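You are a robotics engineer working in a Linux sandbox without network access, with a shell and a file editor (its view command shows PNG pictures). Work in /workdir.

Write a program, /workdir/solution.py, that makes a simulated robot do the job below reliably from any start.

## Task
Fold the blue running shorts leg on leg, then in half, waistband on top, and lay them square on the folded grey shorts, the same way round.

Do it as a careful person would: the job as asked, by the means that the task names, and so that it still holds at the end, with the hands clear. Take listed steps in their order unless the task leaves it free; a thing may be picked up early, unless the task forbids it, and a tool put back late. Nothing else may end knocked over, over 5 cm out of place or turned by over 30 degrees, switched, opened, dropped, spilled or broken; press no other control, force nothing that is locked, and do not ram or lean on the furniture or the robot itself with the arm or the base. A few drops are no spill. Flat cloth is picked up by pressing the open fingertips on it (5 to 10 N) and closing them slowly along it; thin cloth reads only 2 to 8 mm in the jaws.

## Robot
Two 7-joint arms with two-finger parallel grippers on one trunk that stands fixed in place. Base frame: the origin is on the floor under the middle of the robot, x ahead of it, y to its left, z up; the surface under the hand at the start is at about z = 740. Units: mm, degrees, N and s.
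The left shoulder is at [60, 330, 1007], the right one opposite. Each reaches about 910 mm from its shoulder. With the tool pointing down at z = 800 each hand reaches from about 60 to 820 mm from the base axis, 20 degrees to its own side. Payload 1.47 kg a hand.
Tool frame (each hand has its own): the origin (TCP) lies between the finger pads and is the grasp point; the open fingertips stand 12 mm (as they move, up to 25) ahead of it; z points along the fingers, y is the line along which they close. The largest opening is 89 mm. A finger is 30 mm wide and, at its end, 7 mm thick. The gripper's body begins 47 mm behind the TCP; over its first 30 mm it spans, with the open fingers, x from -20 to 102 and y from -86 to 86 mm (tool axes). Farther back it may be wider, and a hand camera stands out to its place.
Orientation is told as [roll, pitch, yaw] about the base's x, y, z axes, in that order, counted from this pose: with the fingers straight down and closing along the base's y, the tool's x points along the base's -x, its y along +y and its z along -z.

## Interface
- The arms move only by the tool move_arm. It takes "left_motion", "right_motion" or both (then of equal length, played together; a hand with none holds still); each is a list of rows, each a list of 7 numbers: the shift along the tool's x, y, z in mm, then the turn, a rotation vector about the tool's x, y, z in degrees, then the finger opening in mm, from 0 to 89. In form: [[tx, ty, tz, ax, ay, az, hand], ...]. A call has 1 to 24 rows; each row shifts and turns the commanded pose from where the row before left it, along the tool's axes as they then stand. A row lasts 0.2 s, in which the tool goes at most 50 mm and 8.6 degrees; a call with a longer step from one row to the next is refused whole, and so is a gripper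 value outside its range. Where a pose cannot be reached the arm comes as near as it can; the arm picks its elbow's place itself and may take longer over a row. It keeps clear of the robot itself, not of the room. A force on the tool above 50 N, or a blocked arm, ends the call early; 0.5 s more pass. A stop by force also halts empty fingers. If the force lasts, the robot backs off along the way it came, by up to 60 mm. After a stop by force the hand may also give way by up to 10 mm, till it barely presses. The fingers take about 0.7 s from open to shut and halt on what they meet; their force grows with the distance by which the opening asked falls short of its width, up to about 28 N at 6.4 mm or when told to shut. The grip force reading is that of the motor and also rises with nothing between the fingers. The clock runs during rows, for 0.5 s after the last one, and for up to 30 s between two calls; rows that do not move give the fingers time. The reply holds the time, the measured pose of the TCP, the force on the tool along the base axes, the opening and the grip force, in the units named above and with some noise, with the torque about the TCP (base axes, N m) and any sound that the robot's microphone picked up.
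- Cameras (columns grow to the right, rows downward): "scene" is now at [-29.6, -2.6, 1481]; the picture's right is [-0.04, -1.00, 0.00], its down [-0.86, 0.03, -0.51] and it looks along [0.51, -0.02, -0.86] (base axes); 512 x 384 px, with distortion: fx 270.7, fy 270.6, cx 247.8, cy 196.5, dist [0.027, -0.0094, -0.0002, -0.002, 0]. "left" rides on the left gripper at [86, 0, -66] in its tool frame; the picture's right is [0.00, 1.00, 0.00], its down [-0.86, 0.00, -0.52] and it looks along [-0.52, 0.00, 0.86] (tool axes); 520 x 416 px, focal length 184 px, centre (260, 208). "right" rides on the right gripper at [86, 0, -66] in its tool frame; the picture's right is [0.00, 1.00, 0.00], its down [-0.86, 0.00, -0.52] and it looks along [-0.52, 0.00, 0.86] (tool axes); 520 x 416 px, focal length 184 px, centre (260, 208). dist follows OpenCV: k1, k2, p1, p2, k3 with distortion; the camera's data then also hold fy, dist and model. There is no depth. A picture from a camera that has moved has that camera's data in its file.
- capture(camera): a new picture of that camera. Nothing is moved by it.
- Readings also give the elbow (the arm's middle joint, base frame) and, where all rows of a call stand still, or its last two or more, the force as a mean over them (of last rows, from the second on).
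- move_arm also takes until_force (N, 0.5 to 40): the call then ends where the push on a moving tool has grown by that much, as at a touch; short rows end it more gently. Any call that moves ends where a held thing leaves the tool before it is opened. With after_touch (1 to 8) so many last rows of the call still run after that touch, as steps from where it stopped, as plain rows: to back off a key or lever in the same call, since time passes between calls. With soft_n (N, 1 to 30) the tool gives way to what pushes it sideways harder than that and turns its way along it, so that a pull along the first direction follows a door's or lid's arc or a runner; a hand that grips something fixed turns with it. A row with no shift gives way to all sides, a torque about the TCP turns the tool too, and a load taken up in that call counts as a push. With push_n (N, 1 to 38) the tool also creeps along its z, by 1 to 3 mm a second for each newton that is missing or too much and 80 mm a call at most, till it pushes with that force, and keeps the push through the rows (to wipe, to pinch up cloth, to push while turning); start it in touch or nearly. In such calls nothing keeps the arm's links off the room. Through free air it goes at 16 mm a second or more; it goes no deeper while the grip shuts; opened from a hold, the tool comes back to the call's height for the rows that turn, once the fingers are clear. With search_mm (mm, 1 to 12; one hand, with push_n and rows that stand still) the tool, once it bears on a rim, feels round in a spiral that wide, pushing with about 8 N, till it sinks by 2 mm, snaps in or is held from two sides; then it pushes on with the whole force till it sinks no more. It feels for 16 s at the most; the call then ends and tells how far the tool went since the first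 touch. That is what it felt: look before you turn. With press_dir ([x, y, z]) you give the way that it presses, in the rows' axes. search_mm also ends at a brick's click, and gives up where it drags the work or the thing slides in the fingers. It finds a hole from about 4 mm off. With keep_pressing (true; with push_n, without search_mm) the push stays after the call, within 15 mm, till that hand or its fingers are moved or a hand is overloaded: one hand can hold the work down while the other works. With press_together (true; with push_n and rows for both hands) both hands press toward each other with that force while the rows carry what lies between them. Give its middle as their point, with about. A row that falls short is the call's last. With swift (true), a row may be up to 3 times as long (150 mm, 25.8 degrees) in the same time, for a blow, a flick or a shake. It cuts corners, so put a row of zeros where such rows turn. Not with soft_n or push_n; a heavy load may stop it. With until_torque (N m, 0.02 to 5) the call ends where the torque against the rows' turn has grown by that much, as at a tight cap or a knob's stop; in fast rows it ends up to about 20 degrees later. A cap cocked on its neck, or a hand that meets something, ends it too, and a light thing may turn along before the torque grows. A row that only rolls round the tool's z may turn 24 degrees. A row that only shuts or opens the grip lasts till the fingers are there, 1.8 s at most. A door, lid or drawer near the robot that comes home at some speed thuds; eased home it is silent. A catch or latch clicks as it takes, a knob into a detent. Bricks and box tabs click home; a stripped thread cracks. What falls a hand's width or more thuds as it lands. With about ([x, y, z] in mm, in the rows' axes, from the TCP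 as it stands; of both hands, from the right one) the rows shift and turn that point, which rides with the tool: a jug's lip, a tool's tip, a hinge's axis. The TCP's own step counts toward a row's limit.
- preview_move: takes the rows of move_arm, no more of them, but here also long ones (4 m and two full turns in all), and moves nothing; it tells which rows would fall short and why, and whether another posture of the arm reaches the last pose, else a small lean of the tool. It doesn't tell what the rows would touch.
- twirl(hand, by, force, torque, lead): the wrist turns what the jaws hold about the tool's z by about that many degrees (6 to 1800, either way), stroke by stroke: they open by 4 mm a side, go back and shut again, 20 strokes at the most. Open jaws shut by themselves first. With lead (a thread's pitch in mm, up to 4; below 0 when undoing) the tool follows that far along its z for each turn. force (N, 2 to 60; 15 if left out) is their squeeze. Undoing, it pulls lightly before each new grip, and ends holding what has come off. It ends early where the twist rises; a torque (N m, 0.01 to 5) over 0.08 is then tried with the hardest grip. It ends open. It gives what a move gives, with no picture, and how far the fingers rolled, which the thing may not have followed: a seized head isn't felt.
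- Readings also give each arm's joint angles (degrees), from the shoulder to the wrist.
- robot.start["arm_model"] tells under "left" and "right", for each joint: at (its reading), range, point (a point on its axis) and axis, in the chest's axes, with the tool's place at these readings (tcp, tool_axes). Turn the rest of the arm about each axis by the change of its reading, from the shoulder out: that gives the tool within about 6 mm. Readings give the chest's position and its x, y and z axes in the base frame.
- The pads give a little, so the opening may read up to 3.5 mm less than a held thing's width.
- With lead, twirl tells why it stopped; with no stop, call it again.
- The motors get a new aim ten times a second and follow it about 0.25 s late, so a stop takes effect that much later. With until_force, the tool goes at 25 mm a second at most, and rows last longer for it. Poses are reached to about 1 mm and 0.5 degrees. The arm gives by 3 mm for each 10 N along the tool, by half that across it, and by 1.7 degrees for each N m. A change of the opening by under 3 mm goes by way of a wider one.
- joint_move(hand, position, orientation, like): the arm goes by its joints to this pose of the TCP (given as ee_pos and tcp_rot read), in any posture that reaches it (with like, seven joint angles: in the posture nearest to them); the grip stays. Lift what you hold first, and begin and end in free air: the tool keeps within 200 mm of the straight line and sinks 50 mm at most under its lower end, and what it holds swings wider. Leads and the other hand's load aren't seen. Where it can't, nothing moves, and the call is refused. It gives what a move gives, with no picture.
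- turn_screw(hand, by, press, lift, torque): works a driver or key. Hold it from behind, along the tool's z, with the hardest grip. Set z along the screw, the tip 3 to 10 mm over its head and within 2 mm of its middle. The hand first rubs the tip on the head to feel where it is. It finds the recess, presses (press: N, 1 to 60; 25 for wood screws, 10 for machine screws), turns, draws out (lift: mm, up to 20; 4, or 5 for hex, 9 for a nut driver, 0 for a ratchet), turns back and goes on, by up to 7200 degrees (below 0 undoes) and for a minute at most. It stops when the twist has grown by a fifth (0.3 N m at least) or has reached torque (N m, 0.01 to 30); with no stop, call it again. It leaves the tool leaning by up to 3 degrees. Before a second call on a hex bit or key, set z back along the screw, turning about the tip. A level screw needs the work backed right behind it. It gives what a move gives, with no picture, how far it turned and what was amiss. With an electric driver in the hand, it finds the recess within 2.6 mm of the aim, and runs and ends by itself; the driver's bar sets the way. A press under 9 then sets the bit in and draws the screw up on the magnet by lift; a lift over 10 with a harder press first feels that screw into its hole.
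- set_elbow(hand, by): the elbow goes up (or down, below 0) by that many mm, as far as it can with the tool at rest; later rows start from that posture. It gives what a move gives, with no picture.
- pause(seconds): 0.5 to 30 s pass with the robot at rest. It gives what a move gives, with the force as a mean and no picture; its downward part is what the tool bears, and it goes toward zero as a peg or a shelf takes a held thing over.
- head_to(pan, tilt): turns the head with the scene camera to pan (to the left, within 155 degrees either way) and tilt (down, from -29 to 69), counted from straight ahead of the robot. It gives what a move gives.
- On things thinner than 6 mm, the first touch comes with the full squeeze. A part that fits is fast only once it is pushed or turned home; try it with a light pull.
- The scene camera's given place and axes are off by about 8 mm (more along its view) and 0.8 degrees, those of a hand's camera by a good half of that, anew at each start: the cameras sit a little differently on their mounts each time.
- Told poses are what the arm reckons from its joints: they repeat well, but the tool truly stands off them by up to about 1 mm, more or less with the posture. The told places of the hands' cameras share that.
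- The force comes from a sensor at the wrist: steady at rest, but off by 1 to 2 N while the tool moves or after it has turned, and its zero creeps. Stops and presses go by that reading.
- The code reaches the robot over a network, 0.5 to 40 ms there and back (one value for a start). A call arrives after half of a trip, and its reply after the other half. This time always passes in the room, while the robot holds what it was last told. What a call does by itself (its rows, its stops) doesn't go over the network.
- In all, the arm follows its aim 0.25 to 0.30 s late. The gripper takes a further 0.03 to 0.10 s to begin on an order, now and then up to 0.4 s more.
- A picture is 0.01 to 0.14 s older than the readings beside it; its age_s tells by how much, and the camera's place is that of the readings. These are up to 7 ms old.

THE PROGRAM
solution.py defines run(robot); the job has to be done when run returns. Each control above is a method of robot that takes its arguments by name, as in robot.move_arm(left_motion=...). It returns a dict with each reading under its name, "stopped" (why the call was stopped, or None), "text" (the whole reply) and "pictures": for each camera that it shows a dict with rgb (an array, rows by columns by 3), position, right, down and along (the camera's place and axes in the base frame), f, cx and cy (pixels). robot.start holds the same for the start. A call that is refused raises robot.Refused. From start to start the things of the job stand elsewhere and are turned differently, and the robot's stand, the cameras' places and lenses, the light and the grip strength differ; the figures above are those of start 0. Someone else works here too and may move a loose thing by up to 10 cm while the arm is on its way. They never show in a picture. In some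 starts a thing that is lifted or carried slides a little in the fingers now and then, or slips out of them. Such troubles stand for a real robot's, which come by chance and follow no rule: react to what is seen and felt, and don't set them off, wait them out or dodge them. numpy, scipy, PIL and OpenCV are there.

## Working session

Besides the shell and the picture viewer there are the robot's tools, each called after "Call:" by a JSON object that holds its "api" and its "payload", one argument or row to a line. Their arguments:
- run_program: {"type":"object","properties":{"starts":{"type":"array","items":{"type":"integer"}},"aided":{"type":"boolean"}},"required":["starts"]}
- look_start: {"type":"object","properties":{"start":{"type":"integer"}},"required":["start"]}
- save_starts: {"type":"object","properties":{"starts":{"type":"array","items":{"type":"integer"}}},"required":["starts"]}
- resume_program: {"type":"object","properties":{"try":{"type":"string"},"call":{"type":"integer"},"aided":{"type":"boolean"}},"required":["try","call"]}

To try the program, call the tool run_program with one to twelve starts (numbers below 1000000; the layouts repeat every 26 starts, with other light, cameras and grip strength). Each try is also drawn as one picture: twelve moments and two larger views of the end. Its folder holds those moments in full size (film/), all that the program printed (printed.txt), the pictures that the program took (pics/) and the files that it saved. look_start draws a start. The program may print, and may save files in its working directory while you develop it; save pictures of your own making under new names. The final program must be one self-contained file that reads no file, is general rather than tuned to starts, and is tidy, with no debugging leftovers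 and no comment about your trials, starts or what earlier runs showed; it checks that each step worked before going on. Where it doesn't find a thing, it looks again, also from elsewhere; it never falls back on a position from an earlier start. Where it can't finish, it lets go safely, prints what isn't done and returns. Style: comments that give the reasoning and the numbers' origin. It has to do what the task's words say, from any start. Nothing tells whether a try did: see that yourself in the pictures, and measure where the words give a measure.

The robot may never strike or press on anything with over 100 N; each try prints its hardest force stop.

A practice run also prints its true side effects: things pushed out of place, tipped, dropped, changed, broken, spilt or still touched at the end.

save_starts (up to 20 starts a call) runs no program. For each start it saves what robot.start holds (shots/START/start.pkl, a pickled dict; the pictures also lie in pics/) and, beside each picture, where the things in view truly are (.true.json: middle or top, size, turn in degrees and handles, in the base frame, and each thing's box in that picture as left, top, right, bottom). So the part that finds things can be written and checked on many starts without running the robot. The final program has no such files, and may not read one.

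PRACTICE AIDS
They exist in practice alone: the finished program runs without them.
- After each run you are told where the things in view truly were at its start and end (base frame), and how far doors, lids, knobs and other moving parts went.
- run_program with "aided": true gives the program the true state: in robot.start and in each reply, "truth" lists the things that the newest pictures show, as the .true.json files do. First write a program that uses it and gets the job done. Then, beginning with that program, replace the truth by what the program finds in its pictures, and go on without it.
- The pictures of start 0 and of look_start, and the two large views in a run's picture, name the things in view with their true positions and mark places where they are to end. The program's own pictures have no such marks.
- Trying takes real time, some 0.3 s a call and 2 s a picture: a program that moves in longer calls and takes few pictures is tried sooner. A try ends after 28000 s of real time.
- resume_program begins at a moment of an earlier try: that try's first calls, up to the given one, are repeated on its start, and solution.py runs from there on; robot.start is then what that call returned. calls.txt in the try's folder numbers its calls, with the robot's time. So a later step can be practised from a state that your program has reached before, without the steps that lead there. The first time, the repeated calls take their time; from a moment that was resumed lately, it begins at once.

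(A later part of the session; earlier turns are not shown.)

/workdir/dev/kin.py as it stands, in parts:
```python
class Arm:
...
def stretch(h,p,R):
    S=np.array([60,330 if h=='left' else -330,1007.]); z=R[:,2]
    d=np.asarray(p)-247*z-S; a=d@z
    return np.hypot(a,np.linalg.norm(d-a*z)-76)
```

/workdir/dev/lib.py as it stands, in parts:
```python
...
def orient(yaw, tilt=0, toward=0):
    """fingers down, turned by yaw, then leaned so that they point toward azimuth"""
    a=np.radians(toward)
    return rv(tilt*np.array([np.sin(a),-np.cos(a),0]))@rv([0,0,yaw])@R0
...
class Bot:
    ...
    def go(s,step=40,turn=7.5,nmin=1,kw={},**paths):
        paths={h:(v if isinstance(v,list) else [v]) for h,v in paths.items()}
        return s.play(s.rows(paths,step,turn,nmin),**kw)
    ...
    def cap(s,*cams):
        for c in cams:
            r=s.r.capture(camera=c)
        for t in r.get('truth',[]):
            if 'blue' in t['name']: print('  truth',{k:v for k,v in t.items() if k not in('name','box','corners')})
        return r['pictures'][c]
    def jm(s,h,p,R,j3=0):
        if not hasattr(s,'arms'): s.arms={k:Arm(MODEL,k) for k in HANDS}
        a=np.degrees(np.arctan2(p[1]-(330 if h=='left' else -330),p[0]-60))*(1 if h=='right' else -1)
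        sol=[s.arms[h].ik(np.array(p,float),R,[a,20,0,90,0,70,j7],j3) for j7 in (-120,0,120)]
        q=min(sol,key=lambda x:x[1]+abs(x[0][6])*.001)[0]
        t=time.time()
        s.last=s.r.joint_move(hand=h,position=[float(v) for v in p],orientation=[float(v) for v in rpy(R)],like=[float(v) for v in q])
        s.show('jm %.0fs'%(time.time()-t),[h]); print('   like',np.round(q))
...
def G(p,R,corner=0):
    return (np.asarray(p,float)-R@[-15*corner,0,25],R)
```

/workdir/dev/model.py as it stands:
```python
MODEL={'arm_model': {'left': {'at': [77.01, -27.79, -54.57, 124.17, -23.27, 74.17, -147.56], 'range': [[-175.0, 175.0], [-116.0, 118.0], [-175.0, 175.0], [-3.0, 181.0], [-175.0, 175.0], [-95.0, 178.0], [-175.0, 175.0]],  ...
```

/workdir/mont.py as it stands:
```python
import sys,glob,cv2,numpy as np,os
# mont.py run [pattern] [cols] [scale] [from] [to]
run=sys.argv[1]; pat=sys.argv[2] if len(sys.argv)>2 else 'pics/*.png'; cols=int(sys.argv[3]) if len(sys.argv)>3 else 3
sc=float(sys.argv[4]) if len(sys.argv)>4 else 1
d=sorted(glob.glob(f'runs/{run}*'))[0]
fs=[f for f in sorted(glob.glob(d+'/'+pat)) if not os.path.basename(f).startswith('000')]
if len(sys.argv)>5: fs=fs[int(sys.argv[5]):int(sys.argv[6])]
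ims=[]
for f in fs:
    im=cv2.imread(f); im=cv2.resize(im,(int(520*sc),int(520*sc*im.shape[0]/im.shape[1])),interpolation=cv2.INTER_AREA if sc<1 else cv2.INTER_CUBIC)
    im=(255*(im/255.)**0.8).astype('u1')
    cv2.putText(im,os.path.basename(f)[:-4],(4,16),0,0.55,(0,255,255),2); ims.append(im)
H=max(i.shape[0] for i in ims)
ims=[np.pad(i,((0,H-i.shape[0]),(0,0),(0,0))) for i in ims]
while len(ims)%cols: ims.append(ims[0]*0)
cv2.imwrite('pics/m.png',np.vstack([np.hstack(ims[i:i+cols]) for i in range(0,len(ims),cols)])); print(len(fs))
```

View /workdir/pics/m2.png

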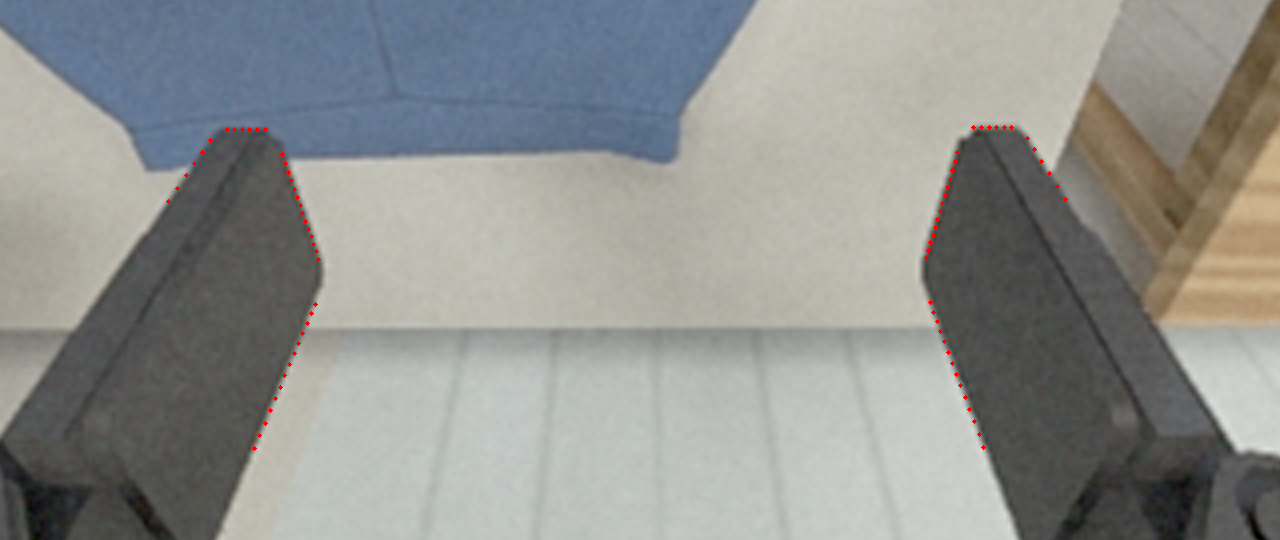

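```bash
cd /workdir && python3 mont.py 006 'pics/*.png' 4 0.8; cat runs/006_start4/printed.txt | cut -c1-330
```

```text
14
1s t 1.8 l [480.0, 480.3, 1000.4] [0.0, 0.0, -0.2] F[0.3, -0.2, 0.1] o46.4 g0.1 q[74, -42, -73, 115, -40, 82, -168] r [429.5, -99.5, 999.9] [-0.1, 0.0, -0.1] F[0.2, -0.1, -0.1] o46.4 g0.0 q[87, -12, -51, 120, -10, 69, -139] 
jm 1s t 3.8 r [287.0, 301.2, 849.5] [-0.3, -0.1, 2.1] F[-0.2, 0.1, -0.2] o46.4 g0.0 q[69, 48, 2, 67, -1, 66, -111] 
   like [  70.   47.    0.   67.    0.   66. -112.]
0s t 4.7 r [287.1, 301.2, 781.3] [0.4, -0.1, 2.1] F[0.4, 0.4, 0.6] o46.4 g0.1 q[69, 52, 2, 71, -2, 57, -111] 
3s t 6.2 r [287.2, 301.2, 767.6] [0.5, -0.1, 2.1] F[0.1, -0.1, 0.9] o46.4 g0.1 q[68, 53, 2, 71, -2, 56, -111] stopped in row 3 (right hand): the force on the tool changed by as much as 
10s t 9.0 r [287.3, 301.9, 769.1] [0.1, -0.1, 1.8] F[0.7, -1.0, 2.3] o15.2 g1.2 q[69, 53, 3, 70, -3, 56, -110] stopped in row 4 (right hand): the held thing left the tool; the commanded 
7s t 10.7 r [286.6, 295.6, 789.1] [35.1, 0.0, 1.7] F[0.3, -0.6, -0.8] o2.4 g25.7 q[45, 42, 26, 109, 9, 1, -130] 
jm 15s t 15.0 l [713.1, 200.1, 849.9] [-0.2, 0.0, -178.0] F[-0.5, -0.9, 0.8] o46.4 g0.1 q[11, 46, 0, 69, 0, 65, 13] 
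   like [11. 46. -0. 69.  0. 65. 13.]
4s t 16.1 l [712.8, 199.6, 779.8] [0.2, 0.1, -178.1] F[-0.4, -0.7, 0.1] o46.4 g0.1 q[11, 51, 0, 73, 0, 56, 13] 
5s t 17.6 l [712.8, 199.6, 766.9] [0.3, 0.2, -178.1] F[0.1, 0.1, 1.3] o46.4 g0.2 q[11, 52, 0, 73, 0, 55, 13] stopped in row 3 (left hand): the force on the tool changed by as much as w
12s t 20.8 l [714.2, 198.6, 768.0] [0.2, 0.2, -178.2] F[-1.0, -1.1, 6.9] o7.9 g25.1 q[11, 52, 0, 72, 0, 55, 13] 
  truth {'centre': [501.0, 27.0, 743.0], 'top_z': 779.0, 'own_corners': [[258.0, 310.0, 769.0], [278.0, -302.0, 744.0], [750.0, -158.0, 746.0], [731.0, 202.0, 751.0]], 'lies_open': 0.99, 'neck': [741.0, 38.0, 742.0]}
9s t 23.4 l [712.2, 285.9, 807.1] [0.1, 0.0, -177.6] F[-0.9, 0.1, -0.4] o7.7 g24.1 q[4, 46, -1, 76, 1, 58, 6] r [288.8, 377.2, 842.2] [35.0, 0.0, 2.2] F[0.3, 0.0, -0.5] o2.4 g25.7 q[55, 46, 20, 88, 5, 16, -121] 
  truth {'centre': [502.0, 121.0, 750.0], 'top_z': 831.0, 'own_corners': [[260.0, 391.0, 822.0], [283.0, -209.0, 744.0], [751.0, -62.0, 746.0], [729.0, 289.0, 789.0]], 'lies_open': 0.96, 'neck': [741.0, 133.0, 742.0]}
every row is in reach
11s t 26.7 l [719.1, 117.5, 920.0] [-0.2, 13.8, -178.0] F[-0.2, 0.4, -0.2] o7.7 g23.4 q[20, 37, -1, 76, -6, 54, 24] r [297.1, 102.8, 1016.4] [18.7, 0.3, 1.8] F[0.1, -0.1, -0.8] o2.4 g26.1 q[39, -8, 17, 122, 17, 51, -134] 
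  truth {'centre': [508.0, 53.0, 794.0], 'top_z': 1006.0, 'own_corners': [[269.0, 110.0, 994.0], [281.0, -204.0, 745.0], [752.0, -65.0, 745.0], [740.0, 120.0, 906.0]], 'lies_open': 0.59, 'neck': [746.0, 127.0, 742.0]}
14s t 30.6 l [723.9, -62.3, 778.6] [-0.1, 30.2, -178.3] F[-1.2, 0.3, 4.6] o4.8 g16.7 q[40, 60, -11, 66, -18, 31, 52] r [310.6, -186.3, 779.7] [0.0, -0.5, 2.1] F[1.1, 0.3, 5.5] o2.4 g25.6 q[27, -11, 4, 166, 1, 24, -153] 
  truth {'centre': [515.0, -31.0, 747.0], 'top_z': 782.0, 'own_corners': [[283.0, -182.0, 759.0], [281.0, -205.0, 742.0], [753.0, -67.0, 742.0], [748.0, -61.0, 769.0]], 'lies_open': 0.49, 'neck': [747.0, 103.0, 761.0]}
12s t 33.9 l [723.1, -62.1, 779.4] [-0.1, 30.2, -178.3] F[0.6, -0.3, 0.5] o45.5 g0.0 q[40, 60, -11, 67, -18, 31, 52] r [311.4, -187.0, 780.9] [0.0, -0.5, 2.1] F[0.2, -0.1, 0.2] o46.4 g0.1 q[27, -11, 4, 166, 1, 25, -153] 
3s t 35.0 l [725.6, -58.7, 847.1] [-0.1, 30.1, -178.3] F[0.5, -0.3, 0.2] o45.5 g0.1 q[40, 53, -10, 67, -17, 36, 49] r [306.4, -186.6, 848.7] [0.0, -0.6, 2.1] F[0.2, -0.1, 0.3] o46.4 g0.1 q[28, -26, 3, 164, 2, 42, -153] 
  truth {'centre': [515.0, -33.0, 746.0], 'top_z': 771.0, 'own_corners': [[288.0, -210.0, 752.0], [281.0, -204.0, 742.0], [752.0, -68.0, 742.0], [755.0, -77.0, 760.0]], 'lies_open': 0.53, 'neck': [747.0, 107.0, 760.0]}
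3s t 38.5 l [479.7, 419.6, 1000.9] [0.2, 0.2, -178.0] F[0.0, -0.1, 0.0] o45.5 g0.1 q[7, -10, -18, 121, -3, 68, -8] r [401.4, -349.8, 999.2] [0.0, -0.5, 2.0] F[0.1, -0.3, -0.1] o46.4 g0.0 q[22, -29, -21, 137, -11, 70, -175] 
  truth {'centre': [515.0, -33.0, 746.0], 'top_z': 771.0, 'own_corners': [[288.0, -210.0, 753.0], [281.0, -204.0, 742.0], [752.0, -68.0, 742.0], [755.0, -77.0, 760.0]], 'lies_open': 0.53, 'neck': [747.0, 107.0, 760.0]}
```

View /workdir/pics/m.png

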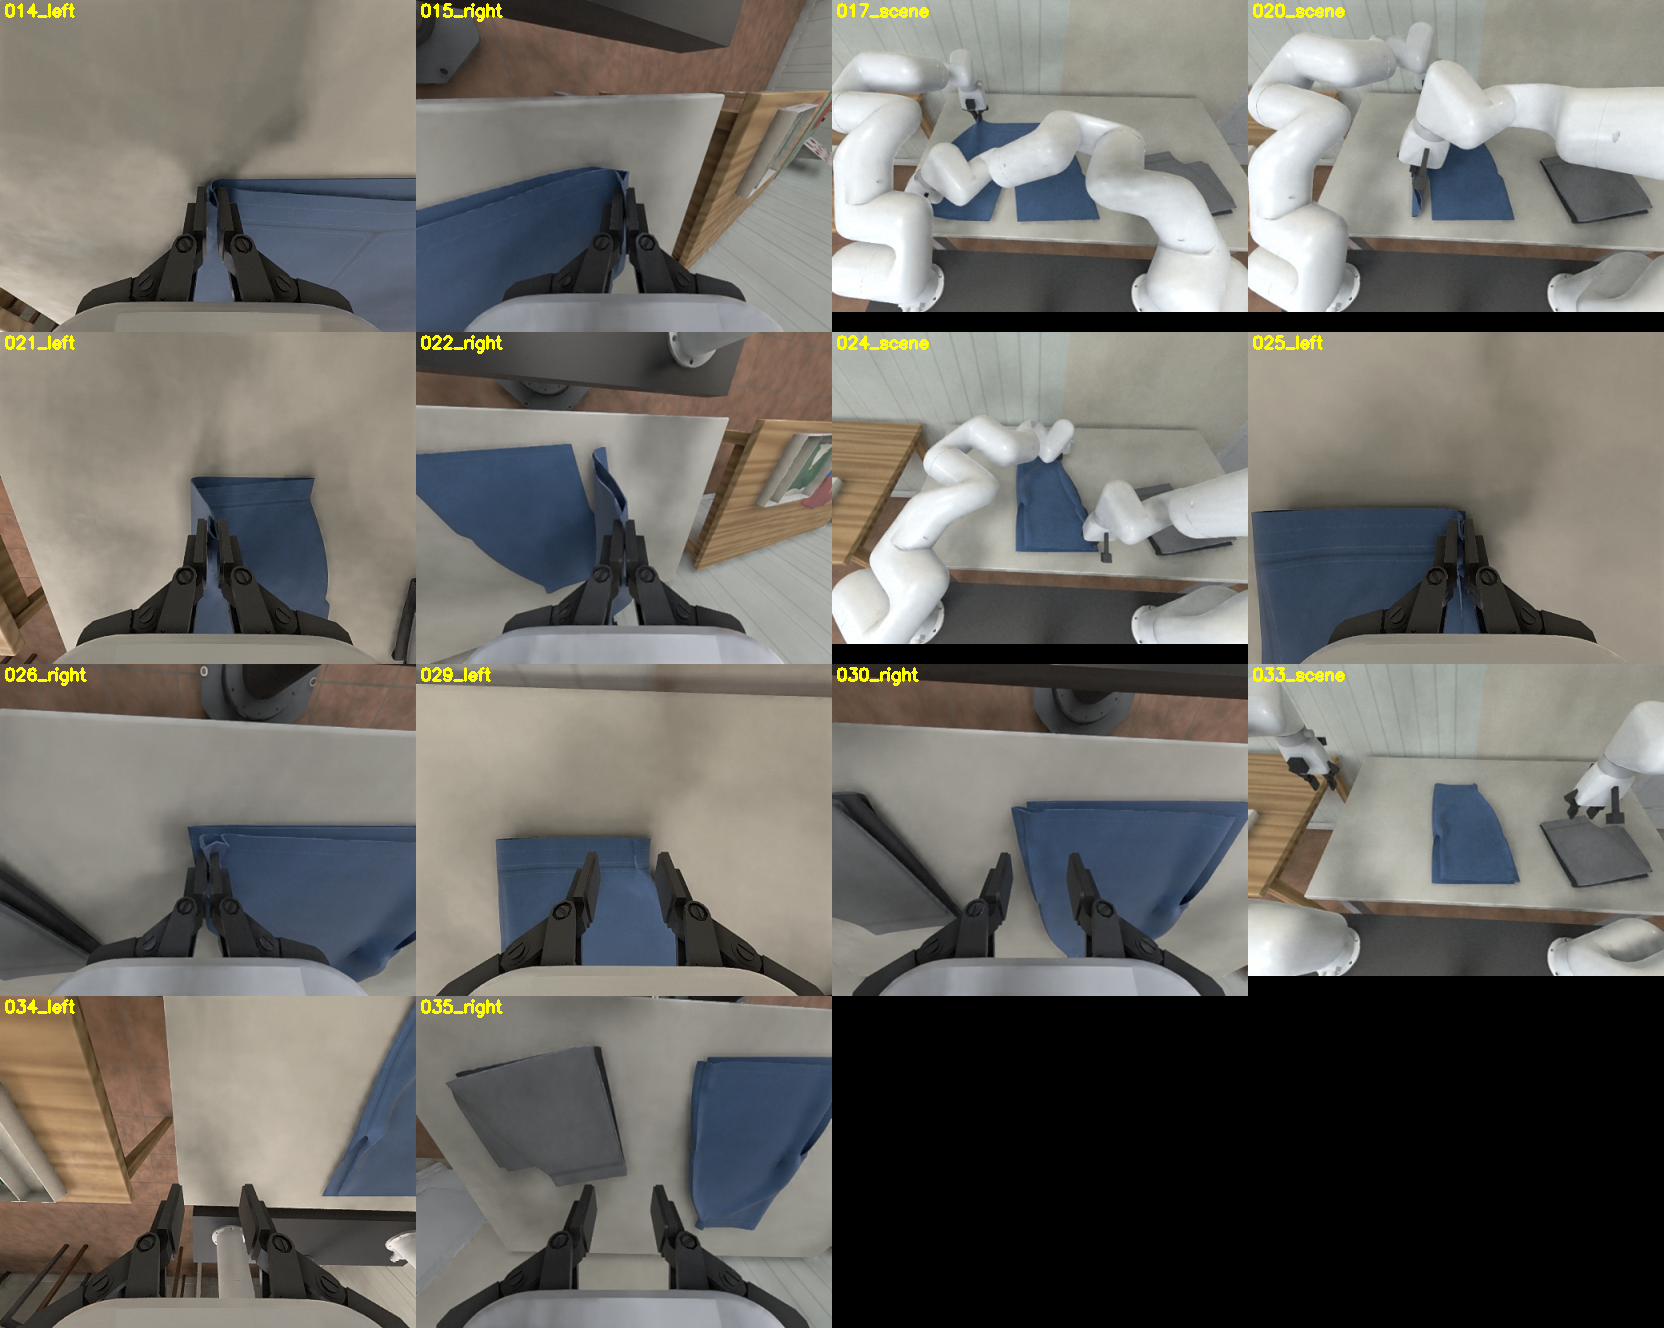

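```bash
cd /workdir && cat > /tmp/r.py <<'E'
exec(open('dev/lib.py').read()); exec(open('dev/model.py').read()); exec(open('dev/kin.py').read())
print(Arm(MODEL,'right').range)
for y in (301,351,401,421):
  for turn in (0,20,30,40):
    print(y,turn,[round(stretch('right',*G([287,y,742],orient(2+turn,l,2+turn),-1 if l else 0))) for l in (0,10,15,20,25,30)], [round(stretch('right',*G([287,y,830],orient(2+turn,l,2+turn),0))) for l in (0,10,15,20,25,30)])
R=orient(32,20,32); print(R, R@[15,0,25], R@[-15,0,25])
E
python3 /tmp/r.py
cat > dev/e5.py <<'E'
def run(robot):
    b=Bot(robot)
    T={t['name'].split()[-2] if 'blue' not in t['name'] else 'blue':t for t in robot.start['truth']}
    c=np.array(T['blue']['own_corners']); g=np.array(T['grey']['centre'])
    b.jm('left',[480,480,1000],orient(180))
    b.jm('right',[450,-500,1070],orient(90))
    b.cap('scene','right','left')
    b.jm('right',[g[0],g[1]+10,1070],orient(90))
    b.cap('right')
    b.go(right=(None,None,46),left=(None,None,46))
    R=orient(32,20,32)
    b.jm('right',*G([c[0,0]+33,c[0,1]-18,830],R))
    b.cap('right','scene')
    b.go(right=([c[0,0]+33,c[0,1]-23,800],orient(17,38,80)))
    b.jm('left',[c[3,0]-24,c[3,1]-12,850],orient(182))
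    b.cap('left')
E
cat dev/lib.py dev/model.py dev/kin.py dev/e5.py > solution.py
```

```text
[[-175.  175.]
 [-116.  118.]
 [-175.  175.]
 [  -3.  181.]
 [-175.  175.]
 [ -95.  178.]
 [-175.  175.]]
301 0 [595, 583, 576, 570, 565, 560] [602, 585, 578, 571, 565, 560]
301 20 [595, 574, 560, 547, 535, 524] [602, 571, 556, 542, 529, 517]
301 30 [595, 570, 553, 537, 523, 510] [602, 565, 547, 530, 514, 500]
301 40 [595, 567, 548, 530, 514, 499] [602, 560, 540, 521, 503, 486]
351 0 [642, 631, 624, 619, 614, 610] [649, 633, 626, 619, 614, 609]
351 20 [642, 622, 608, 595, 584, 573] [649, 618, 604, 590, 578, 566]
351 30 [642, 618, 601, 586, 571, 558] [649, 612, 595, 578, 563, 549]
351 40 [642, 615, 596, 578, 562, 547] [649, 607, 587, 569, 551, 535]
401 0 [689, 679, 673, 667, 663, 659] [696, 681, 674, 668, 663, 658]
401 20 [689, 670, 656, 644, 632, 622] [696, 666, 652, 639, 627, 615]
401 30 [689, 666, 649, 634, 620, 607] [696, 660, 643, 627, 612, 598]
401 40 [689, 663, 644, 626, 610, 595] [696, 655, 635, 617, 599, 583]
421 0 [709, 699, 693, 687, 682, 679] [715, 700, 694, 688, 683, 678]
421 20 [709, 689, 676, 663, 652, 642] [715, 685, 671, 658, 646, 635]
421 30 [709, 685, 669, 654, 640, 627] [715, 679, 662, 646, 631, 617]
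421 40 [709, 682, 663, 646, 630, 615] [715, 674, 655, 636, 619, 603]
[[-7.96904538e-01 -5.29919264e-01  2.90049531e-01]
 [-4.97961222e-01  8.48048096e-01  1.81243063e-01]
 [-3.42020143e-01 -8.10764369e-18 -9.39692621e-01]] [ -4.70232979  -2.93834177 -28.62261767] [ 19.20480636  12.0004949  -18.36201337]
```

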